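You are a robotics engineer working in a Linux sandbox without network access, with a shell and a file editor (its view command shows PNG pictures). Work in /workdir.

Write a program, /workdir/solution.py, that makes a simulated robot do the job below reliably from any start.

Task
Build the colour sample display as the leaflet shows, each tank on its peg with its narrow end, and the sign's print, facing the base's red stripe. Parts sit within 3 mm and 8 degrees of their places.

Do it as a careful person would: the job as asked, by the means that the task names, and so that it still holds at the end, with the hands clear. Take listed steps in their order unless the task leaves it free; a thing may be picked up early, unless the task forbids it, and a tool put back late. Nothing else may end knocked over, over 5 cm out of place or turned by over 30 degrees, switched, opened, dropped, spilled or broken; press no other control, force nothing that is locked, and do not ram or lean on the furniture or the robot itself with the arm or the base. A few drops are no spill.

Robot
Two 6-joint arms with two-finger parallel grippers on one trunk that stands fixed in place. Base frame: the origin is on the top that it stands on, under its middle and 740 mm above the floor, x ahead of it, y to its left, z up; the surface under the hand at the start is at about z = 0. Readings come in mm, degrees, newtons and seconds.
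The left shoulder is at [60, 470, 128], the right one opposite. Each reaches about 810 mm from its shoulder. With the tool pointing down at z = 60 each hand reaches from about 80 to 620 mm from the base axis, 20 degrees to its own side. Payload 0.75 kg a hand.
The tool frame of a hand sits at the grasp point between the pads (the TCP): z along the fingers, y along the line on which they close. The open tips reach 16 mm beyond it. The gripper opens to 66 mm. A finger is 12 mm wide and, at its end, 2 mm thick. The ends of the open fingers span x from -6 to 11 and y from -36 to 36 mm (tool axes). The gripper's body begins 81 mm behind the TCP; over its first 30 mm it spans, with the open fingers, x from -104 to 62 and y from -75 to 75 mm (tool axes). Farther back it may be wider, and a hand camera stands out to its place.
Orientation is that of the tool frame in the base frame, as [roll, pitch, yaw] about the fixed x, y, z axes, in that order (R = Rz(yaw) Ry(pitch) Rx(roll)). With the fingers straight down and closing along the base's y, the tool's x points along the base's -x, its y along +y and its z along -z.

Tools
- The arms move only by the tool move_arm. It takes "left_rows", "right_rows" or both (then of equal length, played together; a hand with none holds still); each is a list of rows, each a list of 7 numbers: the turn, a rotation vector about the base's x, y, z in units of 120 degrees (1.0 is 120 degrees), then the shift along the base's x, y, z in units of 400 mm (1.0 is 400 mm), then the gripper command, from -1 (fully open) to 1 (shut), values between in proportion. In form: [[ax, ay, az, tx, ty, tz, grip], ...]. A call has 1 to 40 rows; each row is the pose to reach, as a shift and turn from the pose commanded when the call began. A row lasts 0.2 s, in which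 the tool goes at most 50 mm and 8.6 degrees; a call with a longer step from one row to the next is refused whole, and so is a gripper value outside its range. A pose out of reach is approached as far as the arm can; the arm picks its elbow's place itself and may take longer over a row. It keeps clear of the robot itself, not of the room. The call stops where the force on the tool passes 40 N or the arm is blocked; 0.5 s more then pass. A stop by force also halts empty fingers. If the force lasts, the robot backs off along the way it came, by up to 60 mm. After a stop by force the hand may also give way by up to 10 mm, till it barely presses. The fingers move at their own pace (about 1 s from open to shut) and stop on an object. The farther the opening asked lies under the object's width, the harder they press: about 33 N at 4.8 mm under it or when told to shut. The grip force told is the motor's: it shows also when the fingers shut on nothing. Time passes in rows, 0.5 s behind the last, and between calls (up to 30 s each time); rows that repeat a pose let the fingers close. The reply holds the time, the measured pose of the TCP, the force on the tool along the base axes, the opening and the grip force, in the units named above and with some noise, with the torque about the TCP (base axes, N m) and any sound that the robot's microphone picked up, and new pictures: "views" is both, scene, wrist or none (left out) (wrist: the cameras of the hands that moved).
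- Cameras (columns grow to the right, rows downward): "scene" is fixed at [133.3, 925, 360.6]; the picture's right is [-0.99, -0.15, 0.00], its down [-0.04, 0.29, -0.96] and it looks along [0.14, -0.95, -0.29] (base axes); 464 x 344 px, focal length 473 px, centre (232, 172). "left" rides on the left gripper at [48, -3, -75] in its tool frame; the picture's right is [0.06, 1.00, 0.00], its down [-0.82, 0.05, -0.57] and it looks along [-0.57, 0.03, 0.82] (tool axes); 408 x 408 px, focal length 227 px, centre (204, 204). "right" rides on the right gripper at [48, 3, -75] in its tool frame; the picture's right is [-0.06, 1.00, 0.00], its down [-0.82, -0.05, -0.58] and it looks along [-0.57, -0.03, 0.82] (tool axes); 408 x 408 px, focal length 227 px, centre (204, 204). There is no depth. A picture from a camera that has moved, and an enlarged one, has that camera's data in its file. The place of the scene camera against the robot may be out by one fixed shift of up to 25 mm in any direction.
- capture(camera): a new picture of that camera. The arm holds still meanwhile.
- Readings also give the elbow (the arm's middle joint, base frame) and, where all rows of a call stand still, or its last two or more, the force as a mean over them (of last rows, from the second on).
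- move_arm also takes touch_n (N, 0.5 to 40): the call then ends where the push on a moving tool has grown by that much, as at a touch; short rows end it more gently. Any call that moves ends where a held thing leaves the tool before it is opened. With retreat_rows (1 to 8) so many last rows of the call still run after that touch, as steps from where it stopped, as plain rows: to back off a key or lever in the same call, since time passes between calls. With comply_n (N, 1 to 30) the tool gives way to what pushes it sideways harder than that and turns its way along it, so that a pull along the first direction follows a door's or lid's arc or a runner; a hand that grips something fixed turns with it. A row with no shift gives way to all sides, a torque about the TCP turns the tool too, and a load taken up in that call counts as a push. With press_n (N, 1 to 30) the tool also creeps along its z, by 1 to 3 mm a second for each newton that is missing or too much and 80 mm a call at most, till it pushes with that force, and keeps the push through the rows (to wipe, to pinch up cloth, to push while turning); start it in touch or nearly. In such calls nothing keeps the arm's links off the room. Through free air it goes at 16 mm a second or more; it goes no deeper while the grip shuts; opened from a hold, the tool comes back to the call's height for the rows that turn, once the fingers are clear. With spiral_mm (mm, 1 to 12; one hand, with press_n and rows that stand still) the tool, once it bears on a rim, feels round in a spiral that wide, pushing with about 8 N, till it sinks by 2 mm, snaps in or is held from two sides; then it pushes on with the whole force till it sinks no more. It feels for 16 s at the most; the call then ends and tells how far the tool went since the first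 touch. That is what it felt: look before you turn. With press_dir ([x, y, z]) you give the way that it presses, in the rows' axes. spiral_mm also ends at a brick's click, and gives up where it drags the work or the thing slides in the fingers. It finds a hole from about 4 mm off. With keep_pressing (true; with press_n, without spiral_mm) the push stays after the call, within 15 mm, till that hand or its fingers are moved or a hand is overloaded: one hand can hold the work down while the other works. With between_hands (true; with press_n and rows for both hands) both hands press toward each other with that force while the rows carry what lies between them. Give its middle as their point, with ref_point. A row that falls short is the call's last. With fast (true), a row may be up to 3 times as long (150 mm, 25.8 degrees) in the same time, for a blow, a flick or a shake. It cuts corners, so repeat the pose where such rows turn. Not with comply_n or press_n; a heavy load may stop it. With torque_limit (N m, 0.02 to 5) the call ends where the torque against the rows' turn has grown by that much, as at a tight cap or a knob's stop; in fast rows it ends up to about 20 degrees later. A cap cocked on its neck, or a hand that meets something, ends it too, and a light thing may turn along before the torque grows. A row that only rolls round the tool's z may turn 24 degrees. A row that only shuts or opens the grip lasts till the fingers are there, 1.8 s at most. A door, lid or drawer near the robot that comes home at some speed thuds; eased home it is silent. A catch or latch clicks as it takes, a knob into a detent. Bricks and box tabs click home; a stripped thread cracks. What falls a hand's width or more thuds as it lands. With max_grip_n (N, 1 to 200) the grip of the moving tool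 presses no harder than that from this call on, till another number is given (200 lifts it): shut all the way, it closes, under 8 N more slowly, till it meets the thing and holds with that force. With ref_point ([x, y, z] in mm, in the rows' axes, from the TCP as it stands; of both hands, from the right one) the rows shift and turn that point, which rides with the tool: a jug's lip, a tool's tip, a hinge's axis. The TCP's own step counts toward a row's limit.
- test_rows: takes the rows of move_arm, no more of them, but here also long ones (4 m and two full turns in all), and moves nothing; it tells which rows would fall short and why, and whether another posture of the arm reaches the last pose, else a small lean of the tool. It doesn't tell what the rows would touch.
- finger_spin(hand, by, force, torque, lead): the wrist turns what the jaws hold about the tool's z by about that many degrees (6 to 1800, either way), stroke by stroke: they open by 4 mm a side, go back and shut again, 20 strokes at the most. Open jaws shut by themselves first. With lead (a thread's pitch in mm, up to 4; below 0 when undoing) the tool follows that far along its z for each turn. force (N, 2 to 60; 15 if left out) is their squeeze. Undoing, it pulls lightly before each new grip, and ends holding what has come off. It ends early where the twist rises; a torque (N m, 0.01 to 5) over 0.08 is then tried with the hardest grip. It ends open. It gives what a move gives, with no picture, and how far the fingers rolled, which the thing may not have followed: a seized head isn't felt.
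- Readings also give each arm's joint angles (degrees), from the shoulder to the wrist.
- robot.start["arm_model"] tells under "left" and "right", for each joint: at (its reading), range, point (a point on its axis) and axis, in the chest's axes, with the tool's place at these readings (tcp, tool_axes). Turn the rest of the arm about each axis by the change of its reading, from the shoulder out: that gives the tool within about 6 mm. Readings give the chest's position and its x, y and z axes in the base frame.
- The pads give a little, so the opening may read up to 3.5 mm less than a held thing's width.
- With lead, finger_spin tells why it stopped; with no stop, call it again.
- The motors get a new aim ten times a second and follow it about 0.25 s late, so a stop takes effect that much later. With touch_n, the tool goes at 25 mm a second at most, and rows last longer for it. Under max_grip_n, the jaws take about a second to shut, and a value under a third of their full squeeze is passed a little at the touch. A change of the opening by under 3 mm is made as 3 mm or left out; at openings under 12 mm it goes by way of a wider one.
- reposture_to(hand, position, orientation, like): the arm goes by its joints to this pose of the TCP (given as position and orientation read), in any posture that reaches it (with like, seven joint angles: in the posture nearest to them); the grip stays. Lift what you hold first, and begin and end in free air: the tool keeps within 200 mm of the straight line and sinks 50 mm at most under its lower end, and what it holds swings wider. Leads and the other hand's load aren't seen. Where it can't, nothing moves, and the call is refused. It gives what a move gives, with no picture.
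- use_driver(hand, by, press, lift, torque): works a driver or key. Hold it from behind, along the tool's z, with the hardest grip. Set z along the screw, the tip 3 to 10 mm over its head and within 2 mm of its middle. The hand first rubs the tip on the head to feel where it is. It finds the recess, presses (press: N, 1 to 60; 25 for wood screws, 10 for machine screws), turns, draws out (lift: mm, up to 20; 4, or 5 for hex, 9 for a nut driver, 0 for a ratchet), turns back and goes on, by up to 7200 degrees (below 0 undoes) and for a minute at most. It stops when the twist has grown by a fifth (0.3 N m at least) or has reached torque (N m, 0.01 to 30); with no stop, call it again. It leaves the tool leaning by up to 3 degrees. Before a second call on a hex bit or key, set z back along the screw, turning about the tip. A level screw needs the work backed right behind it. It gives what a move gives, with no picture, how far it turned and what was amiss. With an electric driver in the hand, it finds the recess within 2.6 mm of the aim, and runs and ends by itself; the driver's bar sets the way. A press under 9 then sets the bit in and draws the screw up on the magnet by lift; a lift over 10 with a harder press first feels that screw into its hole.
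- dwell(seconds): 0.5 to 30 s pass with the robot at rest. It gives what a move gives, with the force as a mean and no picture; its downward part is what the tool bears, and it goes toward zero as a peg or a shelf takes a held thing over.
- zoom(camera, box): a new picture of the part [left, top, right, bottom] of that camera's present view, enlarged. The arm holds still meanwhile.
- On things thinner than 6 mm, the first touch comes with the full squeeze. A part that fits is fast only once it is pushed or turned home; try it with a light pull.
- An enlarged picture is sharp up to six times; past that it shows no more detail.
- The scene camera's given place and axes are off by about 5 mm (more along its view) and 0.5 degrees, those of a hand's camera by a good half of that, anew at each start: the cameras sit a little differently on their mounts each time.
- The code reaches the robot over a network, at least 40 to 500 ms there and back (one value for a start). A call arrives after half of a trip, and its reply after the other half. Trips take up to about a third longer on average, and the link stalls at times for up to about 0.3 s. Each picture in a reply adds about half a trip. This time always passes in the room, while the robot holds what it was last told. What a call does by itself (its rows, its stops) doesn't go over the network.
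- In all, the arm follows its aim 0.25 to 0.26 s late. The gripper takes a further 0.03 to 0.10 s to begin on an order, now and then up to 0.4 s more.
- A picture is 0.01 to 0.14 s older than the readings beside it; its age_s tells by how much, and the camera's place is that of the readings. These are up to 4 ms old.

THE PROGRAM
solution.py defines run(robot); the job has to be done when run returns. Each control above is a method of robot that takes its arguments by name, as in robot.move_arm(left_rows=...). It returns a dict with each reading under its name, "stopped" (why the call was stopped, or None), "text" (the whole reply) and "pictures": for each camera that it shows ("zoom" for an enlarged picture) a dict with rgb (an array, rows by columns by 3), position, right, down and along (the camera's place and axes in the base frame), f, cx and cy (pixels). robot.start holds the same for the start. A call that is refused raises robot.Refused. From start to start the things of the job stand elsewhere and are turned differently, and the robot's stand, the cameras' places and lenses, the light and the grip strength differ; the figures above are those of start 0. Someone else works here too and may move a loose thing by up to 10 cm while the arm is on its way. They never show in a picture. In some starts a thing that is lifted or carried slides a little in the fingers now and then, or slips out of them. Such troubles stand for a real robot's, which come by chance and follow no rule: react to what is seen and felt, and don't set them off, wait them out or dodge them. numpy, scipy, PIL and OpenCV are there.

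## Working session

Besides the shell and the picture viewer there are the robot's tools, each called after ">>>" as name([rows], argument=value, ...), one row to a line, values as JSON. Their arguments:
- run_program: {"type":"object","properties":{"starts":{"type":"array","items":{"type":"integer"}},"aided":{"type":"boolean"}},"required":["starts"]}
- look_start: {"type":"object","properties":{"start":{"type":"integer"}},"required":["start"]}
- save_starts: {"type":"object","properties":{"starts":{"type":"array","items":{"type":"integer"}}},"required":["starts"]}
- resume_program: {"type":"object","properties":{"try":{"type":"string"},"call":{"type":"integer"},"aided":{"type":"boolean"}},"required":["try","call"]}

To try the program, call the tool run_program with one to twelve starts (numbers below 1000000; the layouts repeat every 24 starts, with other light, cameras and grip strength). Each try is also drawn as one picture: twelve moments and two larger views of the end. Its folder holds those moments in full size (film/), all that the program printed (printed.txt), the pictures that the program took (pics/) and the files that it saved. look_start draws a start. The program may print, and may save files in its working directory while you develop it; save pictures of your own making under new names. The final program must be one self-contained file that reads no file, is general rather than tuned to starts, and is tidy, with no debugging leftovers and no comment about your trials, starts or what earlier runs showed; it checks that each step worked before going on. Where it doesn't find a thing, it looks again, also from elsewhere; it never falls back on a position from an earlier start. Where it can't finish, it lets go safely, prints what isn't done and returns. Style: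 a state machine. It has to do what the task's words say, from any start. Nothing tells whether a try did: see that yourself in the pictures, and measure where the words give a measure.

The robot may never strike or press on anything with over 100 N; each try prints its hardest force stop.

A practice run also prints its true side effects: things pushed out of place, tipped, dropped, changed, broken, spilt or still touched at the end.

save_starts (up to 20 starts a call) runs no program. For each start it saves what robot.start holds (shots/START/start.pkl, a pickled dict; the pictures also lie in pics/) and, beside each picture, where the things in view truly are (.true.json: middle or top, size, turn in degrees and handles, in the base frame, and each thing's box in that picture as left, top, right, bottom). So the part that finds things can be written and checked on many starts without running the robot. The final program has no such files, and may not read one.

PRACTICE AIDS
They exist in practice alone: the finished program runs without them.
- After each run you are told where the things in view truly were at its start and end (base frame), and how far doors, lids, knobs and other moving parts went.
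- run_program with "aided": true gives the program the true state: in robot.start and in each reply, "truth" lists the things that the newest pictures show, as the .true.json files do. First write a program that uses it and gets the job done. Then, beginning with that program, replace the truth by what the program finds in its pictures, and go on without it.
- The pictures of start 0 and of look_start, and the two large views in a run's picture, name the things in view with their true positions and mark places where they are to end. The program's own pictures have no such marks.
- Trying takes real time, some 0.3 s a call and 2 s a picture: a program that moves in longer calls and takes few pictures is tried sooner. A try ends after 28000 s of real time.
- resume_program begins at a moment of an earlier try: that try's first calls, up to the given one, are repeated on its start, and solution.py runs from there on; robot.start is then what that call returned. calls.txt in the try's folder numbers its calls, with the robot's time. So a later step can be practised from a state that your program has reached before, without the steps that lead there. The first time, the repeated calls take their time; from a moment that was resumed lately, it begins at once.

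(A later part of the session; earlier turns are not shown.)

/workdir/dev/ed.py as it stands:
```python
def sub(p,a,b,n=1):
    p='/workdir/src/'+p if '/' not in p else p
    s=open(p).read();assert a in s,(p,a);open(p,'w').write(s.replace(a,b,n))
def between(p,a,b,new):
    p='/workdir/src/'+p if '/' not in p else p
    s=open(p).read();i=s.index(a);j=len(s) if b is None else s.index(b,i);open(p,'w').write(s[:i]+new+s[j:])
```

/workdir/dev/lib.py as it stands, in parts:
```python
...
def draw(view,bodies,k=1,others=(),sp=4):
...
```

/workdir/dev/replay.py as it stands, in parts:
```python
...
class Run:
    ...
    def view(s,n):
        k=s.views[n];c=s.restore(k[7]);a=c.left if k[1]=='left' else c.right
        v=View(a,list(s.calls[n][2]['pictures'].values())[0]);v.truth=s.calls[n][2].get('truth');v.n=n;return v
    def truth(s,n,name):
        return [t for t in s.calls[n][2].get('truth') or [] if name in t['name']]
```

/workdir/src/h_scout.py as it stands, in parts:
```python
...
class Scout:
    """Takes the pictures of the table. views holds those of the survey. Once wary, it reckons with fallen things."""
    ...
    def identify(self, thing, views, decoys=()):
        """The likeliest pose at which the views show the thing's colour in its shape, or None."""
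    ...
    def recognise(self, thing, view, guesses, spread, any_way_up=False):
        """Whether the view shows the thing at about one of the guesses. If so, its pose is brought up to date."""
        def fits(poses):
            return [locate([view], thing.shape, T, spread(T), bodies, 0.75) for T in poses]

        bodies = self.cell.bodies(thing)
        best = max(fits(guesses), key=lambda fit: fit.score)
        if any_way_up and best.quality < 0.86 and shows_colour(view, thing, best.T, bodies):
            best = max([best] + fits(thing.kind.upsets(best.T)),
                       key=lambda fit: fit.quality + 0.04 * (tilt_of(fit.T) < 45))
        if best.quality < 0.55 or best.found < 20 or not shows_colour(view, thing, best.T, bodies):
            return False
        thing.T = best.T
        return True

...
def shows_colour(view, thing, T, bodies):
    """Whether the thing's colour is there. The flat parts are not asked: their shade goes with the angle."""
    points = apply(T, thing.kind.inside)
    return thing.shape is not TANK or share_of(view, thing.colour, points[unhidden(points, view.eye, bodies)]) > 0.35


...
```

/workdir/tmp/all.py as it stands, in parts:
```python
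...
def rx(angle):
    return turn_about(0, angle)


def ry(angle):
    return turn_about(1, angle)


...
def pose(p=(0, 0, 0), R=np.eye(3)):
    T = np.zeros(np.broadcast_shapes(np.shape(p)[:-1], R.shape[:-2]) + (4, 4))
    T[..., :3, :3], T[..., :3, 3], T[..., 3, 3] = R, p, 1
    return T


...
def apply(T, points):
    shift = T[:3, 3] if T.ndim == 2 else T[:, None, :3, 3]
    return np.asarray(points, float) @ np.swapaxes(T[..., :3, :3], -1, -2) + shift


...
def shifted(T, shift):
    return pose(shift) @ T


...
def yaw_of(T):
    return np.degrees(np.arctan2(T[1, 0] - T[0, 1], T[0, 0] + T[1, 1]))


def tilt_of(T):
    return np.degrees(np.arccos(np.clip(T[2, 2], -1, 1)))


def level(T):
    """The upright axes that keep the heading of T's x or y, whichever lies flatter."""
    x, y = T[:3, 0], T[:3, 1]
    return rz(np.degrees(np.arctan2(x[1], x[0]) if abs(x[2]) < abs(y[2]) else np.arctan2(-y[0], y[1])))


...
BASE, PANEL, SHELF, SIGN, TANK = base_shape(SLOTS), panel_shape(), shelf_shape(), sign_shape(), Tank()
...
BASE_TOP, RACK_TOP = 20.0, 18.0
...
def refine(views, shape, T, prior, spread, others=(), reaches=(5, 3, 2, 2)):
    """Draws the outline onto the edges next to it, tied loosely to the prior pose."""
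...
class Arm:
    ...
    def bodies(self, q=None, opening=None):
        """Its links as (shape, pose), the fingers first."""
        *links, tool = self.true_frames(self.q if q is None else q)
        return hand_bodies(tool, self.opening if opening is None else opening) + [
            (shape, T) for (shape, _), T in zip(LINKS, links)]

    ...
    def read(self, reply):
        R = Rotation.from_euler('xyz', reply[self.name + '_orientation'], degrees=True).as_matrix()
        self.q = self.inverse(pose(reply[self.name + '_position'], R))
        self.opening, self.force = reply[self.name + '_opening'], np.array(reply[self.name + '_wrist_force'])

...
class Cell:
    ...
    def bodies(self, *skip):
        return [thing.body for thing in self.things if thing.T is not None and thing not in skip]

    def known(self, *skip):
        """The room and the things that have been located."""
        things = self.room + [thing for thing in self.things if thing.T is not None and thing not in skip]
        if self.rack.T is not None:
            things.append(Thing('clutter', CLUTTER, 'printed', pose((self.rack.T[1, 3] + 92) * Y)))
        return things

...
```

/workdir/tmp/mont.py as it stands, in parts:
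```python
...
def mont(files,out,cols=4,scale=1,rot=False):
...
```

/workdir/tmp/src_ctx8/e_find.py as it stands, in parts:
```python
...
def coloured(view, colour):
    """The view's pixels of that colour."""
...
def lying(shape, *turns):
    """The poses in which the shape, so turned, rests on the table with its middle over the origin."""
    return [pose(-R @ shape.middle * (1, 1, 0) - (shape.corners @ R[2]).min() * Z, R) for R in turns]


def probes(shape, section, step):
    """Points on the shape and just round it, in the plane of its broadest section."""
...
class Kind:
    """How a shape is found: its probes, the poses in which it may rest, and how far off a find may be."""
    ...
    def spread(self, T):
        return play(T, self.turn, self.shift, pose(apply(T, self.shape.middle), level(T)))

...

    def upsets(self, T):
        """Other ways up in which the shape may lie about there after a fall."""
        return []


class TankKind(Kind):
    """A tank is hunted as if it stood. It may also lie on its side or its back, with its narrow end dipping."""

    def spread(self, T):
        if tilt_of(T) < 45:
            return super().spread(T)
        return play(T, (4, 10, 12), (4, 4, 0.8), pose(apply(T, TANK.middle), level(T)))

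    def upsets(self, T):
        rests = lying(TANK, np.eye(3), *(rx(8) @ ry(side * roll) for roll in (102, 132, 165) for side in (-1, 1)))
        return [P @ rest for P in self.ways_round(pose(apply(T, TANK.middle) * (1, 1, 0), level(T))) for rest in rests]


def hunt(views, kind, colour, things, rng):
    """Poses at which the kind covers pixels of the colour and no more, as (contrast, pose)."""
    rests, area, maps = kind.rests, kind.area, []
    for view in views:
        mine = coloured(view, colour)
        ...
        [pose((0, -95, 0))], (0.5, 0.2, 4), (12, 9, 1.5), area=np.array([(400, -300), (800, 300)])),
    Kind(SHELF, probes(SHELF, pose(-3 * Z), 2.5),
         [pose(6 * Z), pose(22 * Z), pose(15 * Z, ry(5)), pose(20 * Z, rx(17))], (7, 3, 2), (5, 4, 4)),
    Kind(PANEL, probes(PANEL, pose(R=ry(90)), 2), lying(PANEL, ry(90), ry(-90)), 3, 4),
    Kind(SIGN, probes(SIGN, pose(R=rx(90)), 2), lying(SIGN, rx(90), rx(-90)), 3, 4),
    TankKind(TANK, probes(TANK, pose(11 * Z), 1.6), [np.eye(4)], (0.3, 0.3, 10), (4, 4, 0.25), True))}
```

```bash
cd /workdir; grep -n "" runs/018_start0/trace.txt | sed -n '/== find_part shelf/,/== find_part blue/p' | cut -c1-230 | head -120
```

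```text
59:[151 335s] == find_part shelf
60:[154 341s]  recognise shelf True [ 281.5 -161.3   20.3] y9.0 t1.8 d [-2.4  0.7  0.2 -3.5 -2.6 13.8] q [0.91] 0.6s
61:[154 341s]  plan ('2.0', 'right', 'D', 56, array([ 0. ,  0. , -4.5]), 'lean 0', 'goal [221.7  52.3  55.9]') 0.8s
62:[154 341s] == pick shelf
63:[157 349s]  recognise shelf True [ 279.7 -161.2   20.7] y9.2 t0.8 d [ 1.3 -0.1  0.1 -1.8  0.1  0.4] q [0.92] 0.1s
64:[160 354s]   settle 2 steps, off 1.1 F 2.9
65:[161 355s]   closed 55.2
66:[163 358s]  plan ('1.2', 'right', 'D', 56, array([ 0.9,  0. , -3.6]), 'lean 0', 'goal [221.7  52.3  55.9]') 0.5s
67:[163 358s] == seat shelf
68:[167 374s]   observer True 1.9s
69:[169 374s]   gauge a0.90/45/2.1 a0.87/368/1.1 q 0.58/320 slid [-2.3  0.8  0.5  0.9 -0.3 -7.8] rel [ 2.1 -1.   0.8 -1.1 -8.6 64.6] true (array([ -3.4, -12.1,  69.8]), 1) 4.0s
70:[172 380s]   gauge a0.81/38/4.1 a0.92/427/1.6 q 0.62/352 slid [-2.  -0.1  0.5  1.  -0.4  0.5] rel [ 0.8 -0.5 -0.2 -1.2 -7.5 16.9] true (array([ -3.1, -10.2,  21.8]), 1) 3.1s
71:[181 394s]   settle 9 steps, off 1.1 F -1.2
72:[186 400s]   press 5 steps [0.9 1.9 0. ] 3.8 F [ 0.5 -0.1  8.9]
73:[188 400s]   gauge a0.91/109/5.1 a0.92/444/1.5 q 0.75/431 slid [-1.2 -0.2  0.5  2.6 -1.4  2.6] rel [-1.4  0.   0.2 -3.6 -2.7  6.5] true (array([-3. , -4.1,  8.8]), 2) 1.3s
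74:[192 404s]   gauge a0.87/40/3.2 a0.92/416/1.6 q 0.66/378 slid [-2.1  0.   0.6 -1.2 -1.2 -1.6] rel [ 0.5 -0.2  0.   2.8 -4.1 24.3] true (array([ 1.7, -5.9, 28.8]), 1) 2.4s
75:[194 410s]   settle 2 steps, off 0.5 F -0.9
76:[202 418s]   press 8 steps [-0.   2.5  0. ] 4.5 F [-1.4 -3.3  7.5]
77:[204 418s]   gauge a0.83/45/3.7 a0.90/432/2.1 q 0.65/364 slid [-1.  -0.5  0.8 -2.2 -1.4  0.8] rel [-1.5  0.4  0.4  2.7 -3.3  6. ] true (array([-2. , -4.3,  8.8]), 2) 3.0s
78:[208 425s]   gauge a0.85/36/2.6 a0.92/410/1.7 q 0.59/337 slid [-2.2 -0.1  0.5 -1.4 -1.  -1.7] rel [ 0.7 -0.3 -0.1  1.1 -6.6 20.9] true (array([-4.9, -8.8, 24.8]), 1) 4.2s
79:[209 431s]   settle 1 steps, off 0.6 F -0.4
80:[218 441s]   press 9 steps [0.6 2.  0. ] 4.1 F [ 3.9  5.3 14. ]
81:[220 441s]   gauge a0.90/72/4.3 a0.90/449/2.1 q 0.75/418 slid [-1.2 -0.6  0.8  2.  -1.2  2.3] rel [-1.3  0.7  0.3 -3.9 -3.9  6.1] true (array([-8.3, -5.2,  8.8]), 2) 1.0s
82:[224 445s]   gauge a0.83/35/2.5 a0.91/406/2.2 q 0.66/375 slid [-2.3  0.3  0.6 -0.2 -1.2 -1.1] rel [ 0.6 -0.4 -0.4 -0.5 -5.5 23.3] true (array([-5.7, -7.7, 27.8]), 1) 3.0s
83:[226 451s]   settle 2 steps, off 1.4 F -1.2
84:[230 456s]   press 4 steps [ 0.4 -0.9  0. ] 4.7 F [ 4.1  9.4 11. ]
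85:[232 456s]   gauge a0.90/105/4.3 a0.90/426/2.7 q 0.78/432 slid [-1.  -0.9  0.4  0.8 -1.7  1. ] rel [-1.3  0.5 -0.   0.8 -0.6  6. ] true (array([-3.6, -1.9,  8.8]), 2) 0.9s
86:[236 460s]   gauge a0.85/38/2.6 a0.91/406/2.5 q 0.66/374 slid [-2.1  0.3  0.6 -0.2 -1.2 -1.1] rel [ 0.8 -0.4  0.1 -2.  -5.  23.3] true (array([-6.7, -7.5, 26.8]), 1) 3.4s
87:[245 474s]   settle 9 steps, off 2.0 F -0.9
88:[252 482s]   press 7 steps [1.4 2.  0. ] 4.8 F [ -2.8 -11.9   7.1]
89:[254 482s]   gauge a0.92/111/4.0 a0.90/451/2.8 q 0.80/447 slid [-1.5 -0.7  0.4  0.8 -1.6  1.2] rel [-0.8  0.5 -0.1 -2.9 -1.8  6. ] true (array([-6.8, -2.4,  8.8]), 2) 1.5s
90:[258 487s]   gauge a0.87/37/2.6 a0.90/408/2.6 q 0.73/417 slid [-2.2 -0.3  0.4  0.2 -1.5 -0.1] rel [ 0.4  0.2  0.1 -1.2 -5.3 23. ] true (array([-5.5, -6.7, 26.8]), 1) 3.8s
91:[261 495s]   settle 3 steps, off 0.8 F -1.2
92:[269 504s]   press 8 steps [2.4 2.4 0. ] 5.5 F [ 2.2  7.1 11.5]
93:[271 504s]   gauge a0.89/82/4.3 a0.80/396/2.3 q 0.80/445 slid [-1.3 -0.5  0.4  0.4 -1.7  0. ] rel [-1.4  0.6 -0.2 -3.  -2.1  6. ] true (array([-6.9, -3.4,  8.8]), 2) 1.9s
94:[275 509s]   gauge a0.85/36/2.9 a0.92/409/2.7 q 0.76/428 slid [-1.7 -0.3  0.4  0.3 -1.6 -0. ] rel [-0.   0.   0.1 -0.5 -7.8 24.1] true (array([-5. , -9.8, 26.8]), 1) 2.5s
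95:[281 520s]   settle 6 steps, off 0.7 F -2.0
96:[288 528s]   press 7 steps [-0.1  0.   0. ] 5.6 F [ 2.8  7.2 10.4]
97:[290 528s]   gauge a0.91/107/4.0 a0.91/433/2.4 q 0.80/456 slid [-1.  -0.2  0.5  4.  -1.1  0.4] rel [-0.9  0.2  0.2 -3.3 -1.4  7.7] true (array([-3.6, -1.9,  7.8]), 1) 1.6s
98:[291 531s] !!! SETBACK the part does not go in openings [65.5, 55.2]
99:[292 533s] == put_aside shelf
100:[294 541s] !!! SETBACK stopped in row 10 (right hand): the held thing left the tool; the commanded pose is now the measured one openings [65.5, 0.0]
101:[296 544s] == find_part shelf
102:[298 547s]  recognise shelf False [ 279.7 -161.2   20.7] y9.2 t0.8 d [0. 0. 0. 0. 0. 0.] q [0.15] 1.0s
103:[299 547s]  identify shelf [ 284.4 -189.3   17.8] y-157.9 t3.2 3.6s
104:[301 555s]  recognise shelf True [ 283.9 -190.8   16.6] y-157.5 t5.5 d [-3.1 -2.   0.3 -0.6 -1.5 -1.3] q [0.63] 1.0s
105:[301 555s]  plan ('2.0', 'right', 'D', 56, array([ 0. ,  0. , -4.5]), 'lean 0', 'goal [223.4  50.   55.9]') 0.6s
106:[301 555s] == pick shelf
107:[303 560s]  recognise shelf True [ 282.9 -188.7   17.6] y-157.7 t3.5 d [ 2.8  1.7 -0.2 -1.   2.1  1. ] q [0.63] 1.1s
108:[307 566s]   settle 3 steps, off 2.0 F 10.7
109:[308 568s]   closed 55.2
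110:[309 571s] !!! SETBACK stopped in row 5 (right hand): the held thing left the tool; the commanded pose is now the measured one openings [65.5, 0.0]
111:[312 575s] == find_part shelf
112:[314 579s]  recognise shelf True [ 283.4 -190.7   17.7] y-156.7 t5.8 d [-3.4 -1.7  1.   0.5 -2.   0.1] q [0.72] 1.1s
113:[314 579s]  plan ('2.1', 'right', 'D', 56, array([25. ,  0. , -3.2]), 'lean 15', 'goal [223.4  50.   55.9]') 0.6s
114:[314 579s] == pick shelf
115:[316 585s]  recognise shelf True [ 279.8 -189.8   17.5] y-156.6 t3.4 d [ 3.3  1.9  0.2 -3.6  0.9 -0.2] q [0.62] 1.1s
116:[321 592s]   settle 4 steps, off 2.3 F 11.8
117:[322 594s]   closed 56.3
118:[324 597s]  plan ('0.9', 'right', 'D', 56, array([24.3,  0. , -1. ]), 'lean 15', 'goal [223.4  50.   55.9]') 0.3s
119:[324 597s] == seat shelf
120:[328 613s]   observer True 1.4s
121:[330 613s]   gauge a0.81/72/3.4 a0.87/487/2.1 q 0.65/364 slid [-0.9  0.1  6.   7.2 -2.4 -0.1] rel [-0.5 -0.   6.4  6.5  5.9 77.2] true (array([-4.9, -8.8, 70.8]), 180) 2.8s
122:[333 618s]   gauge a0.73/40/2.8 a0.88/491/2.3 q 0.66/378 slid [-1.2 -0.3  5.9 -0.4 -3.9  0. ] rel [-0.1 -0.2 -0.2  0.2  8.4 24.1] true (array([ 1. , -9.9, 16.8]), 179) 3.7s
123:[336 626s]   settle 3 steps, off 0.9 F -1.0
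124:[340 631s]   press 4 steps [ 0.5 -1.4  0. ] -1.6 F [-0.7 -0.1  5.6]
125:[342 631s]   gauge a0.75/122/3.4 a0.86/487/1.7 q 0.70/388 slid [-0.9 -0.7  5.8 -0.2 -3.9 -0. ] rel [ 0.1 -0.4 -0.3 -0.9 -0.2  0.1] true (array([ 0.8,  0.3, -8.2]), 180) 3.8s
126:[347 640s]   gauge a0.94/279/3.6 a0.90/577/2.2 q 0.69/408 slid [-0.8 -0.1 -0.4  1.  -1.5 -0.5] rel [ 0.8  0.  -0.3  0.1 -0.2  0. ] true (array([ 0.8,  0.3, -8.2]), 180) 3.6s
127:[347 640s]   confirm True
128:[347 640s] == find_part shelf
129:[349 647s]  recognise shelf True [261.3 243.8  17.9] y-175.7 t5.6 d [-0.4  0.6  0.   0.2  0.5 -1.4] q [0.93] 0.0s
130:[349 647s]  plan ('1.8', 'left', 'D', 56, array([ 0. ,  0. , -3.2]), 'lean 15', 'goal [236.2 -13.   94. ]') 0.5s
131:[349 647s] == pick shelf
132:[352 656s]  recognise shelf True [261.  243.9  18.8] y-175.8 t5.3 d [ 0.2  0.3 -0.1 -0.3  0.1  0.9] q [0.91] 0.0s
133:[355 660s]   settle 2 steps, off 0.9 F 3.9
134:[356 662s]   closed 55.2
135:[358 665s]  plan ('1.0', 'left', 'D', 56, array([ 0.8, -0. , -2.5]), 'lean 15', 'goal [236.2 -13.   94. ]') 0.3s
136:[358 665s] == seat shelf
137:[360 676s]   observer True 1.4s
138:[362 676s]   gauge a0.82/137/3.2 a0.77/148/6.6 q 0.69/377 slid [-0.5 -0.8 -0.2 -3.6 -1.3 -8.4] rel [-0.3 -1.  -0.2 -2.9  4.2 67.7] true (array([ 0.2, -3.7, 69.8]), 1) 3.4s
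139:[365 681s]   gauge a0.79/280/2.2 a0.84/227/5.9 q 0.77/461 slid [-0.7  0.4 -0.3  4.9  0.7  2. ] rel [-0.3  0.6 -0.   4.   5.7 23.8] true (array([-2.1, -5.3, 23.8]), 1) 1.9s
140:[374 694s]   settle 9 steps, off 1.1 F -1.6
141:[380 701s]   press 6 steps [1.3 0.2 0. ] 8.0 F [-0.2 -0.9  9.6]
142:[382 701s]   gauge a0.81/248/2.4 a0.71/246/4.4 q 0.73/429 slid [-0.8  0.6 -0.3  0.4 -0.1  0.2] rel [-0.1  0.5 -0.   0.2 -0.1  8. ] true (array([-0.1,  0.4,  7.8]), 1) 3.0s
143:[386 707s]   gauge a0.81/286/1.8 a0.83/233/4.7 q 0.75/451 slid [-0.7 -0.1 -0.3  0.1 -0.1  0.1] rel [ 0.1 -0.  -0.2  1.4  6.7 20. ] true (array([ 0.9, -5.8, 19.8]), 1) 1.5s
144:[391 715s]   settle 5 steps, off 0.9 F -0.7
145:[397 722s]   press 6 steps [1.3 0.  0. ] 0.5 F [0.  0.8 8.1]
146:[399 722s]   gauge a0.77/219/1.6 a0.76/252/5.0 q 0.73/425 slid [-0.5  0.6 -0.2  0.1 -0.   0.6] rel [-0.1  0.2 -0.1  1.6 -0.2  0.9] true (array([ 1.1,  1.3, -0.2]), 0) 3.1s
147:[404 730s]   gauge a0.76/490/2.5 a0.72/348/4.1 q 0.69/443 slid [-0.2  0.1 -0.   2.5  0.   1.2] rel [ 0.1 -0.2 -0.  -1.3  0.2  0.3] true (array([ 1.1,  1.3, -0.2]), 0) 3.7s
148:[404 730s]   confirm True
149:[404 730s] == find_part blue tank
```

```bash
cd /workdir; cut -c1-200 runs/018_start2/trace.txt | sed -n 18,90p; ls runs/018_start2 runs/018_start2/film; ls runs/018_start2/pics | head -80 | tr '\n' ' '; cat dev/mont.py tmp/mont.py 2>/dev/null | head -30
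```

```text
[65 148s]  identify green tank [ 491.9 -569.4   -0. ] y-87.8 t0.0 1.0s
[65 148s]  identify black tank [ 563.5 -452.6    0. ] y107.4 t0.0 4.5s
[65 148s]  identify white tank [ 484.8 -339.9    0. ] y-170.1 t0.0 1.3s
[65 148s] == find_part side panel
[67 177s]  recognise side panel True [294.6 327.   18.5] y-87.8 t0.5 d [-0.4 -0.2  0.  -1.4 -1.1  0.1] q [0.9] 0.1s
[67 177s]  plan ('2.2', 'left', 'D', 6, array([ 0.,  2., 51.]), 'lean 0', 'goal [337.4  43.4  19.9]') 0.2s
[67 177s] == pick side panel
[70 182s]  recognise side panel True [295.2 327.6  18.5] y-88.0 t0.7 d [ 0.  -0.3 -0.2  0.7  0.5  0. ] q [0.96] 0.1s
[73 185s]   settle 2 steps, off 0.4 F 2.4
[74 187s]   closed 5.0
[76 190s] !!! SETBACK stopped in row 5 (left hand): the held thing left the tool; the commanded pose is now the measured one openings [0.0, 66.0]
[78 192s] == find_part side panel
[81 199s]  recognise side panel False [295.2 327.6  18.5] y-88.0 t0.7 d [0. 0. 0. 0. 0. 0.] q [0.33] 1.2s
[82 199s]  identify side panel [273.1 306.2   3. ] y-77.9 t90.0 1.2s
[84 206s]  recognise side panel False [273.1 306.2   3. ] y-77.9 t90.0 d [0. 0. 0. 0. 0. 0.] q [0.2] 1.2s
[85 206s]  identify side panel None 1.0s
[87 211s]  identify side panel None 1.8s
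[89 216s]  identify side panel None 2.0s
[91 220s]  identify side panel None 0.0s
[93 223s]  identify side panel None 0.0s
[95 227s]  identify side panel None 0.1s
[97 230s]  identify side panel None 0.1s
[99 233s]  identify side panel None 1.7s
[101 237s]  identify side panel None 2.4s
[103 243s]  identify side panel None 1.5s
[105 246s]  identify side panel None 0.0s
[107 249s]  identify side panel None 0.1s
[109 251s]  identify side panel [283.7 274.8   3.6] y90.3 t90.3 1.2s
[111 256s]  identify side panel None 1.3s
[113 260s]  identify side panel None 0.0s
[115 262s]  identify side panel None 1.4s
[117 270s]  identify side panel None 0.0s
[119 272s]  identify side panel None 0.0s
[121 274s]  identify side panel None 0.1s
[121 274s] !!! SETBACK it was not found openings [66.0, 66.0]
[121 274s] == find_part side panel
[123 276s]  identify side panel [315.8 266.2   2.5] y94.4 t89.8 1.5s
[125 284s]  recognise side panel True [312.8 279.4   5.9] y91.7 t91.3 d [-1.5  0.6 -3.4 -2.9 13.2  3.4] q [0.81] 0.3s
[125 284s]  plan None 0.1s
[125 284s] !!! SETBACK there is no way to take it to its place openings [66.0, 66.0]
[125 284s] == find_part side panel
[127 291s]  identify side panel [267.1 330.3   2.5] y-85.9 t90.1 1.4s
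[129 296s]  recognise side panel False [267.1 330.3   2.5] y-85.9 t90.1 d [0. 0. 0. 0. 0. 0.] q [0.22] 1.0s
[130 296s]  identify side panel None 2.2s
[132 302s]  identify side panel None 2.2s
[134 307s]  identify side panel None 0.1s
[136 310s]  identify side panel None 0.1s
[138 312s]  identify side panel None 0.0s
[140 316s]  identify side panel None 0.1s
[142 320s]  identify side panel None 0.1s
[144 326s]  identify side panel None 0.1s
[146 329s]  identify side panel None 0.0s
[148 333s]  identify side panel None 0.1s
[150 337s]  identify side panel [ 712.2 -323.9   -2.4] y65.4 t88.1 0.5s
[153 344s]  recognise side panel False [ 712.2 -323.9   -2.4] y65.4 t88.1 d [0. 0. 0. 0. 0. 0.] q [0.07] 0.9s
[154 344s]  identify side panel [ 579.  -184.4    2.3] y166.2 t85.0 0.9s
[156 348s]  recognise side panel True [ 578.6 -184.9    1.7] y165.9 t85.6 d [-0.3  0.6  0.  -0.4 -0.6 -0.7] q [0.55] 0.7s
[156 348s]  plan None 0.1s
[156 348s] !!! SETBACK there is no way to take it to its place openings [66.0, 66.0]
[156 348s] == find_part side panel
[159 354s]  recognise side panel True [ 578.9 -185.5    0. ] y171.8 t83.4 d [ 2.1 -2.6  3.6  0.3 -0.5 -1.6] q [0.66] 0.8s
[159 354s]  plan None 0.1s
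[159 354s] !!! SETBACK there is no way to take it to its place openings [66.0, 66.0]
[159 354s] == find_part side panel
[161 358s]  recognise side panel True [ 568.8 -184.2    3.5] y174.2 t85.6 d [  4.1   1.6  -1.1 -10.1   1.3   3.4] q [0.59] 1.0s
[161 358s]  plan None 0.1s
[161 358s] !!! SETBACK there is no way to take it to its place openings [66.0, 66.0]
[161 358s] == put_aside side panel
[161 358s] == finish side panel
[163 369s] END 0 cpu 134
runs/018_start2:
calls.txt
crc.json
film
film.png
log.pkl
pics
printed.txt
solution.py
trace.txt

runs/018_start2/film:
00_0s.png
01_19s.png
02_42s.png
03_75s.png
04_98s.png
05_122s.png
06_138s.png
07_188s.png
08_223s.png
09_270s.png
10_326s.png
11_369s.png
000_left.json 000_left.png 000_right.json 000_right.png 000_scene.json 000_scene.png 002_left.json 002_left.png 005_left.json 005_left.png 008_left.json 008_left.png 011_left.json 011_left.png 013_left.json 013_left.png 016_left.json 016_left.png 018_right.json 018_right.png 021_right.json 021_right.png 023_right.json 023_right.png 026_right.json 026_right.png 028_right.json 028_right.png 031_right.json 031_right.png 034_right.json 034_right.png 038_right.json 038_right.png 041_right.json 041_right.png 044_right.json 044_right.png 046_right.json 046_right.png 051_right.json 051_right.png 054_right.json 054_right.png 056_right.json 056_right.png 059_left.json 059_left.png 063_left.json 063_left.png 067_left.json 067_left.png 069_left.json 069_left.png 072_left.json 072_left.png 075_left.json 075_left.png 078_left.json 078_left.png 080_left.json 080_left.png 083_left.json 083_left.png 086_left.json 086_left.png 089_zoom.json 089_zoom.png 102_zoom.json 102_zoom.png 103_left.json 103_left.png 105_zoom.json 105_zoom.png 106_left.json 106_left.png 109_left.json 109_left.png 111_left.json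 111_left.png import sys,numpy as np,cv2,glob
from PIL import Image
def mont(files,out,cols=4,scale=1,rot=False):
    ims=[]
    for f in files:
        im=np.array(Image.open(f).convert('RGB')) if isinstance(f,str) else f
        if rot: im=im[::-1,::-1]
        im=cv2.resize(np.ascontiguousarray(im),None,fx=scale,fy=scale,interpolation=cv2.INTER_CUBIC if scale>=1 else cv2.INTER_AREA)
        if isinstance(f,str): cv2.putText(im,f.split('/')[-1][:-4],(4,14),0,0.45,(255,255,0),1)
        ims.append(im)
    h=max(i.shape[0] for i in ims);w=max(i.shape[1] for i in ims)
    while len(ims)%cols: ims.append(np.zeros((h,w,3),np.uint8))
    ims=[np.pad(i,((0,h-i.shape[0]),(0,w-i.shape[1]),(0,0))) for i in ims]
    Image.fromarray(np.vstack([np.hstack(ims[r:r+cols]) for r in range(0,len(ims),cols)])).save(out)
if __name__=='__main__':
    run,sel=sys.argv[1],sys.argv[2]
    cols=int(sys.argv[3]) if len(sys.argv)>3 else 4
    sc=float(sys.argv[4]) if len(sys.argv)>4 else 1
    sys.path.insert(0,'/workdir/dev');from log import rundir;d=rundir(run)
    files=[]
    for s in sel.split(','):
        a,b=(s.split('-')+[s])[:2]
        for n in range(int(a),int(b)+1): files+=sorted(glob.glob(f'{d}/pics/{n:03d}_*.png'))
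    mont(files,'/workdir/tmp/m.png',cols,sc,len(sys.argv)>5)
```

```bash
cd /workdir/dev; python3 - <<'E'
from replay import *
R=Run('18_2')
ims=[]
for n in (67,70,81,82,84,85,109,123,125):
    v=R.view(n);ims.append(cv2.resize(v.rgb,(408,408)))
    print(n,[(t['name'],t['centre'],t['yaw'],t['tilt'],t['size']) for t in R.truth(n,'panel')])
mont(ims,'../tmp/o.png',3,1.1)
for n in (75,76,77,78):
    print(n,R.calls[n][2]['text'][:700])
E
```

```text
67 [('stepped side panel', [296.0, 325.0, 64.0], -88.0, 0, [6.0, 146.0, 117.0]), ('stepped side panel', [295.0, 370.0, 64.0], -88.0, 0, [6.0, 146.0, 117.0])]
70 [('stepped side panel', [296.0, 325.0, 64.0], -88.0, 0, [6.0, 146.0, 117.0]), ('stepped side panel', [295.0, 370.0, 64.0], -88.0, 0, [6.0, 146.0, 117.0])]
81 [('stepped side panel', [270.0, 289.0, 64.0], -88.0, 38, [6.0, 146.0, 117.0]), ('stepped side panel', [294.0, 370.0, 64.0], -88.0, 0, [6.0, 146.0, 117.0])]
82 [('stepped side panel', [270.0, 289.0, 64.0], -88.0, 38, [6.0, 146.0, 117.0]), ('stepped side panel', [294.0, 370.0, 64.0], -88.0, 0, [6.0, 146.0, 117.0])]
84 [('stepped side panel', [270.0, 289.0, 64.0], -88.0, 38, [6.0, 146.0, 117.0]), ('stepped side panel', [294.0, 370.0, 64.0], -88.0, 0, [6.0, 146.0, 117.0])]
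85 [('stepped side panel', [270.0, 289.0, 64.0], -88.0, 38, [6.0, 146.0, 117.0]), ('stepped side panel', [294.0, 370.0, 64.0], -88.0, 0, [6.0, 146.0, 117.0])]
109 [('stepped side panel', [270.0, 289.0, 64.0], -88.0, 38, [6.0, 146.0, 117.0]), ('stepped side panel', [294.0, 370.0, 64.0], -88.0, 0, [6.0, 146.0, 117.0])]
123 [('stepped side panel', [270.0, 289.0, 64.0], -88.0, 38, [6.0, 146.0, 117.0]), ('stepped side panel', [294.0, 370.0, 64.0], -88.0, 0, [6.0, 146.0, 117.0])]
125 [('stepped side panel', [270.0, 289.0, 64.0], -88.0, 38, [6.0, 146.0, 117.0]), ('stepped side panel', [294.0, 370.0, 64.0], -88.0, 0, [6.0, 146.0, 117.0])]
75 time: 188.0
left_position: [299.0, 324.9, 100.7]
left_orientation: [-177.3, -1.2, -173.2]
left_wrist_force: [-0.2, -0.3, -5.2]
left_torque: [-0.09, -0.07, 0.08]
left_opening: 5.0
left_grip_force: 30.0
left_joint angles: [29.2, -9.7, 0.0, 126.1, 3.2, 63.0, 34.5]
left_elbow: [67.0, 466.0, 434.0]
right_position: [433.9, -201.1, 227.9]
right_orientation: [159.5, -32.4, 166.4]
right_wrist_force: [-0.7, -0.2, -0.1]
right_torque: [0.0, 0.0, -0.03]
right_opening: 66.0
right_grip_force: 0.0
right_joint angles: [21.3, 26.9, 0.0, 59.7, 36.5, 104.9, 46.9]
right_elbow: [235.9, -400.9, 368.0]
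left joints allow a turn about the tool's z of: [210.0, -140.0]
chest position: [0.2, 0.1, 128.0]
chest axes: [[1.
76 time: 190.1
left_position: [297.4, 325.7, 157.3]
left_orientation: [-177.3, -1.3, -173.8]
left_wrist_force: [-1.0, -0.3, -0.8]
left_torque: [-0.04, -0.13, 0.04]
left_opening: 0.0
left_grip_force: 22.1
left_joint angles: [29.2, -13.8, 0.0, 118.7, 3.1, 74.8, 34.5]
left_elbow: [48.0, 476.9, 434.0]
right_position: [433.9, -201.1, 227.9]
right_orientation: [159.5, -32.4, 166.4]
right_wrist_force: [-1.0, 0.2, -0.6]
right_torque: [-0.02, 0.0, 0.0]
right_opening: 66.0
right_grip_force: 0.0
right_joint angles: [21.3, 27.0, 0.0, 59.7, 36.5, 104.9, 46.9]
right_elbow: [235.9, -400.9, 368.0]
left joints allow a turn about the tool's z of: [210.0, -140.0]
chest position: [0.2, 0.1, 128.0]
chest axes: [[1.
77 time: 191.1
left_position: [297.4, 325.7, 157.3]
left_orientation: [-177.3, -1.3, -173.8]
left_wrist_force: [-1.6, 0.5, -1.1]
left_mean force: [-1.68, 0.14, -0.84]
left_torque: [0.01, -0.14, 0.03]
left_opening: 0.0
left_grip_force: 21.9
left_joint angles: [29.2, -13.8, 0.0, 118.7, 3.1, 74.8, 34.5]
left_elbow: [48.0, 476.9, 434.0]
right_position: [433.9, -201.1, 227.9]
right_orientation: [159.5, -32.4, 166.4]
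right_wrist_force: [-0.4, -0.5, -0.3]
right_mean force: [-0.54, -0.34, -0.12]
right_torque: [0.02, -0.03, 0.02]
right_opening: 66.0
right_grip_force: 0.1
right_joint angles: [21.3, 27.0, 0.0, 59.7, 36.5, 104.9, 46.9]
right_elbow: [235.9, -400.9, 368.0]
left joints allow a turn about the 
78 time: 192.2
left_position: [297.6, 326.1, 157.3]
left_orientation: [-177.4, -1.2, -173.8]
left_wrist_force: [1.6, -0.7, 0.0]
left_mean force: [0.38, 0.69, -0.1]
left_torque: [-0.05, 0.06, -0.09]
left_opening: 21.0
left_grip_force: 0.1
left_joint angles: [29.2, -13.8, 0.0, 118.7, 3.0, 74.8, 34.6]
left_elbow: [48.0, 476.9, 434.0]
right_position: [433.9, -201.1, 227.9]
right_orientation: [159.5, -32.4, 166.4]
right_wrist_force: [-0.7, 0.9, -1.0]
right_mean force: [-0.32, -0.04, 0.17]
right_torque: [0.0, -0.04, 0.06]
right_opening: 66.0
right_grip_force: 0.1
right_joint angles: [21.3, 27.0, 0.0, 59.7, 36.5, 104.9, 46.9]
right_elbow: [235.9, -400.9, 368.0]
left joints allow a turn about the tool'
```

View /workdir/tmp/o.png

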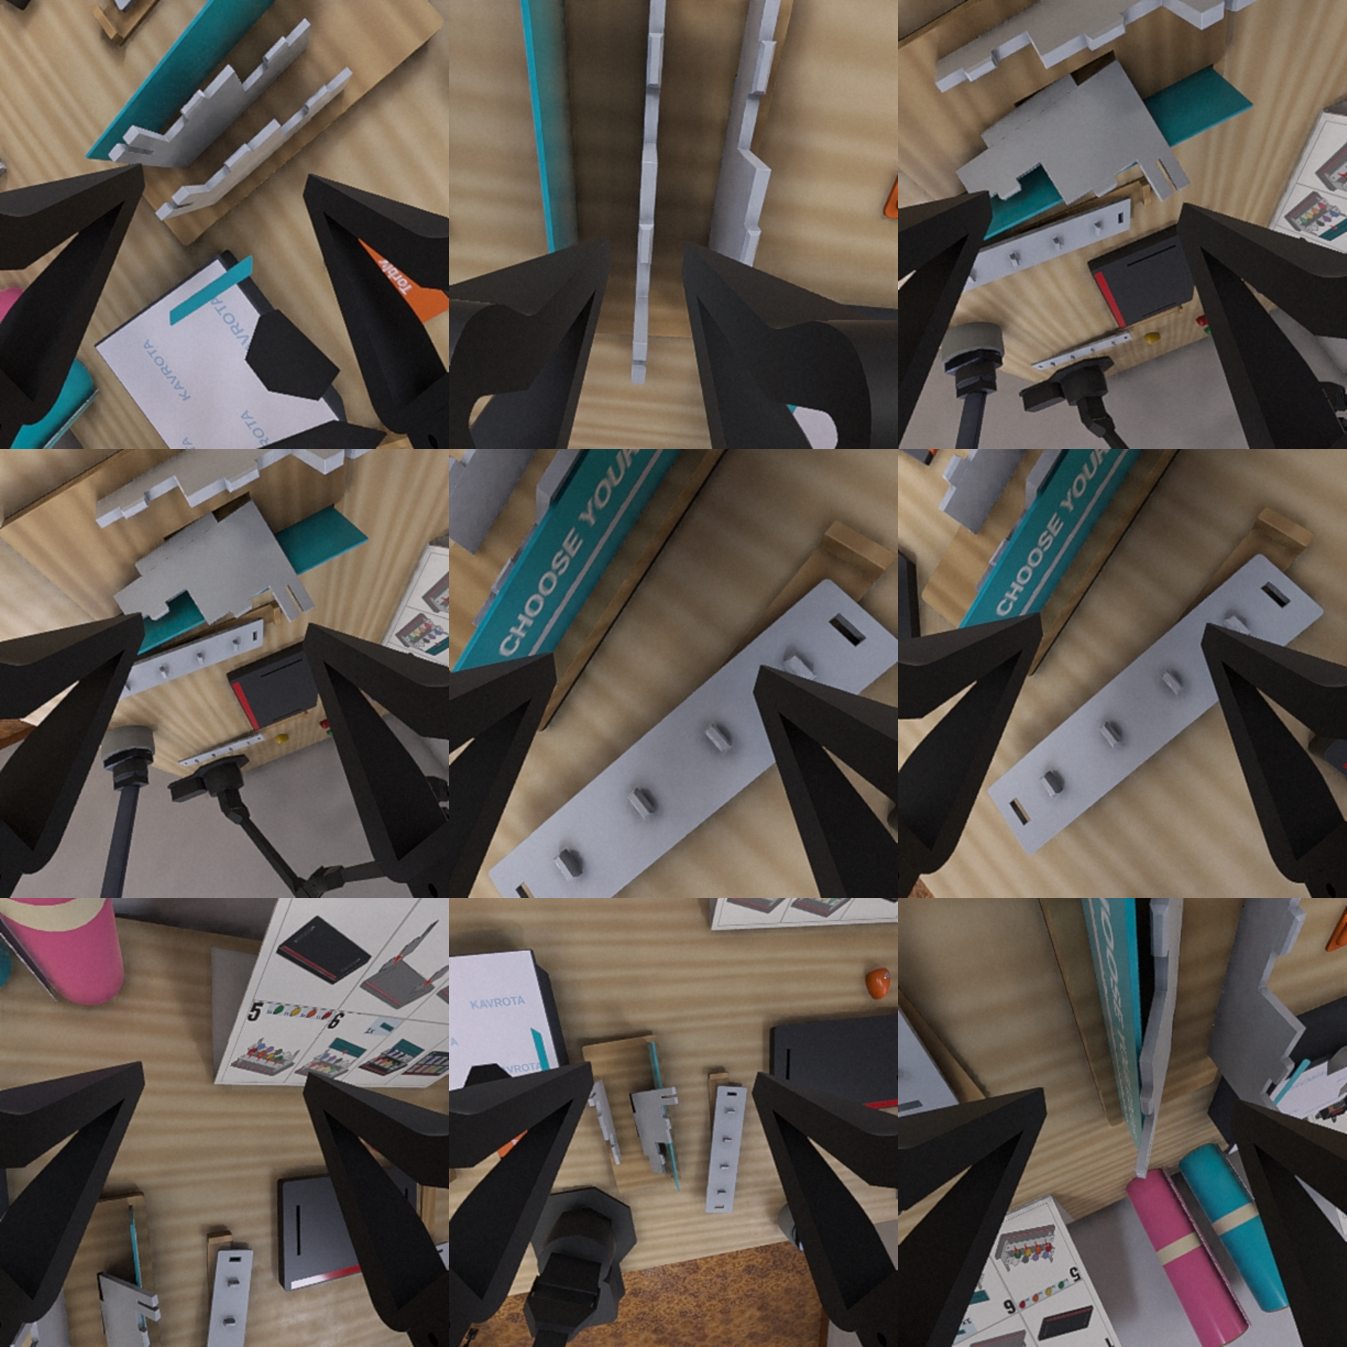

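```bash
cd /workdir/dev; cat x8.py x9.py; cat > sl.py <<'E'
"""lists slips"""
from replay import *
for d in sorted(glob.glob('/workdir/runs/0*_start*')):
    r=os.path.basename(d);k=int(r[:3]);s=int(r.split('start')[1])
    if k<int(sys.argv[1]) or not os.path.exists(d+'/trace.txt'): continue
    L=open(d+'/trace.txt').read().split('\n');st='';picks=0
    for i,l in enumerate(L):
        if '== ' in l: st=l.split('== ')[1]
        if 'closed' in l: picks+=1
        if 'SETBACK' in l and ('left the' in l): print(r,'pick#',picks,st,'|',l[:90], '| FORCED' if any('FORCE' in x.upper() for x in L[i-3:i]) else '')
E
python3 sl.py 10
```

```text
def forced(robot,b,which):
    c=b.cell;rng=np.random.default_rng(int(robot.start['left_position'][0]*10+robot.start['right_position'][0]*1000));todo=which(c,rng);pick=Hands.pick
    def picked(s,part,hold):
        pick(s,part,hold);a=hold.arm
        if part in todo:
            todo.remove(part)
            for _ in range(50):
                tool=nudge(shifted(a.tool,rng.uniform(0,55)*Z),np.r_[rng.normal(0,14 if part.shape is TANK else 3,2),0,rng.normal(0,10,2),0])
                if a.room(tool)>3 and c.clearance(a,a.joints_for(tool)[None])[0]>6: a.go(tool,0.5);break
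            say('FORCED DROP',part.name,P(part.body[1]));a.set_opening(opening_for(hold.width));a.set_opening(0);s.check_grip(a)
    Hands.pick=picked
HOOKS={'cell':lambda robot,b:forced(robot,b,lambda c,rng:[c.tanks[k] for k in rng.permutation(8)[:3]])}
014_start2 pick# 4 pick shelf | [194 376s] !!! SETBACK stopped in row 1 (left hand): the held thing left the tool; the com 
014_start3 pick# 11 pick orange tank | [546 887s] !!! SETBACK stopped in row 1 (right hand): the held thing left the tool; the co 
014_start5 pick# 4 pick shelf | [338 559s] !!! SETBACK stopped in row 4 (right hand): the held thing left the tool; the co 
014_start7 pick# 7 relay purple tank | [342 603s] !!! SETBACK stopped in row 1 (right hand): the held thing left the tool; the co 
016_start12 pick# 10 pick white tank | [402 738s] !!! SETBACK stopped in row 5 (left hand): the held thing left the tool; the com 
016_start18 pick# 13 seat orange tank | [467 761s] !!! SETBACK stopped in row 3 (right hand): the held thing left the tool; the co 
016_start19 pick# 15 pick green tank | [584 1135s] !!! SETBACK stopped in row 4 (right hand): the held thing left the tool; the c 
018_start0 pick# 4 put_aside shelf | [294 541s] !!! SETBACK stopped in row 10 (right hand): the held thing left the tool; the c 
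018_start0 pick# 5 pick shelf | [309 571s] !!! SETBACK stopped in row 5 (right hand): the held thing left the tool; the co 
018_start0 pick# 9 pick purple tank | [453 824s] !!! SETBACK the part has left the fingers openings [65.9, 0.0] | FORCED
018_start0 pick# 11 pick black tank | [507 910s] !!! SETBACK the part has left the fingers openings [65.9, 0.0] | FORCED
018_start0 pick# 19 pick green tank | [796 1470s] !!! SETBACK the part has left the fingers openings [65.9, 0.0] | FORCED
018_start1 pick# 10 pick white tank | [404 685s] !!! SETBACK the part has left the fingers openings [44.1, 0.0] | FORCED
018_start1 pick# 14 pick orange tank | [511 868s] !!! SETBACK the part has left the fingers openings [44.1, 0.0] | FORCED
018_start1 pick# 15 pick orange tank | [547 944s] !!! SETBACK stopped in row 1 (right hand): the held thing left the tool; the co 
018_start1 pick# 18 pick yellow tank | [626 1082s] !!! SETBACK the part has left the fingers openings [44.1, 0.0] | FORCED
018_start2 pick# 1 pick side panel | [76 190s] !!! SETBACK stopped in row 5 (left hand): the held thing left the tool; the comm 
018_start20 pick# 5 pick blue tank | [229 414s] !!! SETBACK the part has left the fingers openings [66.1, 0.0] | FORCED
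018_start20 pick# 7 pick purple tank | [287 490s] !!! SETBACK the part has left the fingers openings [66.1, 0.0] | FORCED
018_start20 pick# 13 pick orange tank | [450 725s] !!! SETBACK the part has left the fingers openings [66.1, 0.0] | FORCED
018_start21 pick# 7 pick black tank | [316 583s] !!! SETBACK the part has left the fingers openings [0.0, 65.9] | FORCED
018_start21 pick# 9 pick white tank | [371 695s] !!! SETBACK the part has left the fingers openings [0.0, 65.9] | FORCED
018_start21 pick# 16 pick yellow tank | [588 1098s] !!! SETBACK the part has left the fingers openings [44.7, 0.0] | FORCED
018_start22 pick# 10 pick red tank | [462 834s] !!! SETBACK the part has left the fingers openings [44.9, 0.0] | FORCED
018_start22 pick# 15 pick yellow tank | [601 1098s] !!! SETBACK the part has left the fingers openings [44.9, 0.0] | FORCED
018_start22 pick# 18 pick green tank | [675 1258s] !!! SETBACK the part has left the fingers openings [44.6, 0.0] | FORCED
018_start23 pick# 6 pick blue tank | [266 522s] !!! SETBACK stopped in row 5 (right hand): the held thing left the tool; the co 
018_start23 pick# 7 relay blue tank | [284 574s] !!! SETBACK stopped in row 7 (right hand): the held thing left the tool; the co 
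018_start23 pick# 10 pick purple tank | [360 715s] !!! SETBACK the part has left the fingers openings [66.0, 0.0] | FORCED
018_start23 pick# 13 pick white tank | [445 857s] !!! SETBACK the part has left the fingers openings [66.0, 0.0] | FORCED
018_start23 pick# 16 pick red tank | [533 1014s] !!! SETBACK the part has left the fingers openings [66.0, 0.0] | FORCED
018_start23 pick# 17 seat red tank | [554 1060s] !!! SETBACK stopped in row 3 (right hand): the held thing left the tool; the c 
018_start3 pick# 11 pick orange tank | [448 856s] !!! SETBACK the part has left the fingers openings [66.1, 0.0] | FORCED
018_start3 pick# 13 pick yellow tank | [495 945s] !!! SETBACK the part has left the fingers openings [66.1, 0.0] | FORCED
018_start3 pick# 15 pick green tank | [545 1039s] !!! SETBACK the part has left the fingers openings [66.1, 0.0] | FORCED
018_start4 pick# 7 pick blue tank | [750 1150s] !!! SETBACK stopped in row 5 (right hand): the held thing left the tool; the c 
018_start4 pick# 8 pick blue tank | [769 1188s] !!! SETBACK the part has left the fingers openings [66.1, 0.0] | FORCED
018_start4 pick# 17 pick orange tank | [1192 2123s] !!! SETBACK stopped in row 1 (right hand): the held thing left the tool; the  
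018_start4 pick# 18 pick orange tank | [1210 2166s] !!! SETBACK the part has left the fingers openings [66.1, 0.0] | FORCED
018_start4 pick# 21 pick green tank | [1287 2317s] !!! SETBACK the part has left the fingers openings [66.1, 0.0] | FORCED
018_start5 pick# 3 pick shelf | [161 324s] !!! SETBACK stopped in row 1 (right hand): the held thing left the tool; the co 
018_start5 pick# 7 pick purple tank | [303 584s] !!! SETBACK the part has left the fingers openings [66.0, 0.0] | FORCED
018_start5 pick# 12 pick white tank | [439 845s] !!! SETBACK the part has left the fingers openings [66.0, 0.0] | FORCED
018_start5 pick# 18 pick green tank | [646 1218s] !!! SETBACK the part has left the fingers openings [44.8, 0.0] | FORCED
018_start6 pick# 7 pick purple tank | [295 493s] !!! SETBACK the part has left the fingers openings [66.1, 0.0] | FORCED
018_start6 pick# 12 pick red tank | [439 737s] !!! SETBACK the part has left the fingers openings [66.1, 0.0] | FORCED
018_start6 pick# 15 pick orange tank | [546 906s] !!! SETBACK the part has left the fingers openings [44.8, 0.0] | FORCED
018_start7 pick# 5 pick blue tank | [249 446s] !!! SETBACK the part has left the fingers openings [0.0, 65.9] | FORCED
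018_start7 pick# 7 pick purple tank | [299 527s] !!! SETBACK the part has left the fingers openings [45.0, 0.0] | FORCED
018_start7 pick# 14 pick orange tank | [494 877s] !!! SETBACK the part has left the fingers openings [44.2, 0.0] | FORCED
```

```bash
cd /workdir; cat > dev/e1.py <<'E'
from ed import *
# kinds
between('e_find.py','    def upsets(self, T):\n        """Other ways up','class TankKind','''    def upsets(self, T):
        """Other ways up in which the shape may lie about there after a fall."""
        return []

    def merit(self, fit):
        return fit.score


class ShelfKind(Kind):
    def upsets(self, T):
        return [T @ pose(-6 * Z, rx(180))]


''')
sub('e_find.py','''for rest in rests]


def hunt''','''for rest in rests]

    def merit(self, fit):
        return fit.quality + 0.04 * (tilt_of(fit.T) < 45)


def hunt''')
between('e_find.py','    Kind(SHELF, probes','    Kind(SIGN, probes','''    ShelfKind(SHELF, probes(SHELF, pose(-3 * Z), 2.5),
              [pose(6 * Z), pose(22 * Z), pose(15 * Z, ry(5)), pose(20 * Z, rx(17))], (7, 3, 2), (5, 4, 4)),
    Kind(PANEL, probes(PANEL, pose(R=ry(90)), 2), lying(PANEL, *ry([-90, -78, 78, 90]))
         + [shifted(T, RACK_TOP * Z) for T in lying(PANEL, *ry([-90, -57, -38, -22, 22, 38, 57, 90]))], 6, 6),
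''')
between('h_scout.py','        bodies = self.cell.bodies(thing)\n        best = max(fits(guesses)','        thing.T = best.T\n        return True','''        bodies = self.cell.bodies(thing)
        best = max(fits(guesses), key=lambda fit: fit.score)
        if any_way_up and best.quality < 0.86 and shows_colour(view, thing, best.T, bodies):
            best = max([best] + fits(thing.kind.upsets(best.T)), key=thing.kind.merit)
        if best.quality < 0.55 or best.found < 20 or not shows_colour(view, thing, best.T, bodies):
            return False
''')
E
python3 -c "import sys;sys.path.insert(0,'dev');exec(open('dev/e1.py').read())"; cd dev; cat > p3.py <<'E'
from replay import *
R=Run(sys.argv[1]);ims=[];key=sys.argv[2]
for n in map(int,sys.argv[3:]):
    v=R.view(n);c=R.cell;part=R.part;sc=Scout(c);sc.wary=True;part.T=None
    t=time.process_time();finds=hunt([v],part.kind,part.colour,c.known(part),c.rng)
    print(n,[(round(float(a),2),apply(T,part.shape.middle).round(),round(yaw_of(level(T))),round(tilt_of(T))) for a,T in finds[:4]],f'{time.process_time()-t:.1f}')
    T=sc.identify(part,[v])
    im=v.rgb.copy()
    if T is not None:
        f=refine([v],part.shape,T,T,part.kind.spread(T),c.bodies(part));print('  ->',apply(T,part.shape.middle),f'{yaw_of(level(T)):.1f} {tilt_of(T):.1f} q {f.quality:.2f} {f.found:.0f}',[(t['centre'],t['tilt']) for t in R.truth(n,key)])
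        im=draw(v,[(part.shape,T)],1,c.bodies(part))
    ims+=[im,np.where(coloured(v,part.colour)[...,None],255,v.rgb//2).astype(np.uint8)]
mont(ims,'../tmp/o.png',4,.8)
E
python3 p3.py 18_2 panel 81 82 87 89 101 123
```

```text
81 [(0.63, array([261., 303.,  73.]), 98, 22), (0.57, array([278., 284.,  21.]), -49, 90), (0.57, array([264., 335.,  21.]), 154, 90), (0.56, array([250., 326.,   3.]), 155, 90)] 0.1
  -> [264.75 292.52  67.53] 100.1 37.5 q 0.43 109 [([270.0, 289.0, 64.0], 38), ([294.0, 370.0, 64.0], 0)]
82 [(0.68, array([268., 292.,  65.]), -80, 38), (0.59, array([264., 308.,  73.]), 95, 22), (0.56, array([273., 272.,  21.]), 97, 90), (0.55, array([279., 294.,  21.]), -61, 90)] 0.1
  -> [316.22 318.31  15.36] -157.7 80.1 q 0.55 27 [([270.0, 289.0, 64.0], 38), ([294.0, 370.0, 64.0], 0)]
87 [(0.64, array([268., 290.,  65.]), -82, 38), (0.52, array([317., 288.,  65.]), 71, 38), (0.52, array([280., 273.,  21.]), -74, 90), (0.51, array([266., 304.,  73.]), 94, 22)] 0.2
  -> [270.68 288.4   51.4 ] -79.6 50.9 q 0.70 46 [([270.0, 289.0, 64.0], 38), ([294.0, 370.0, 64.0], 0)]
89 [(0.6, array([267., 285.,  51.]), -74, 57), (0.48, array([274., 271.,  21.]), -76, 90), (0.47, array([266., 307.,  65.]), 103, 38), (0.47, array([260., 311.,  51.]), 112, 57)] 0.2
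  -> [268.87 293.    52.19] -76.5 51.6 q 0.54 42 [([270.0, 289.0, 64.0], 38), ([294.0, 370.0, 64.0], 0)]
101 [(0.47, array([276., 283.,  21.]), -73, 90), (0.46, array([287., 314.,   3.]), 107, 90), (0.46, array([264., 315.,  51.]), 111, 57), (0.45, array([333., 299.,  51.]), 84, 57)] 0.2
  -> [272.73 291.46  52.9 ] -77.3 48.3 q 0.71 49 [([270.0, 289.0, 64.0], 38), ([294.0, 370.0, 64.0], 0)]
123 [(0.53, array([261., 282.,  51.]), 85, 57), (0.47, array([301., 322.,   3.]), -161, 90), (0.47, array([256., 281.,  15.]), 82, 78), (0.47, array([247., 284.,  15.]), -72, 78)] 0.2
  -> [268.61 290.94  49.  ] -80.8 44.7 q 0.72 43 [([270.0, 289.0, 64.0], 38), ([294.0, 370.0, 64.0], 0)]
```

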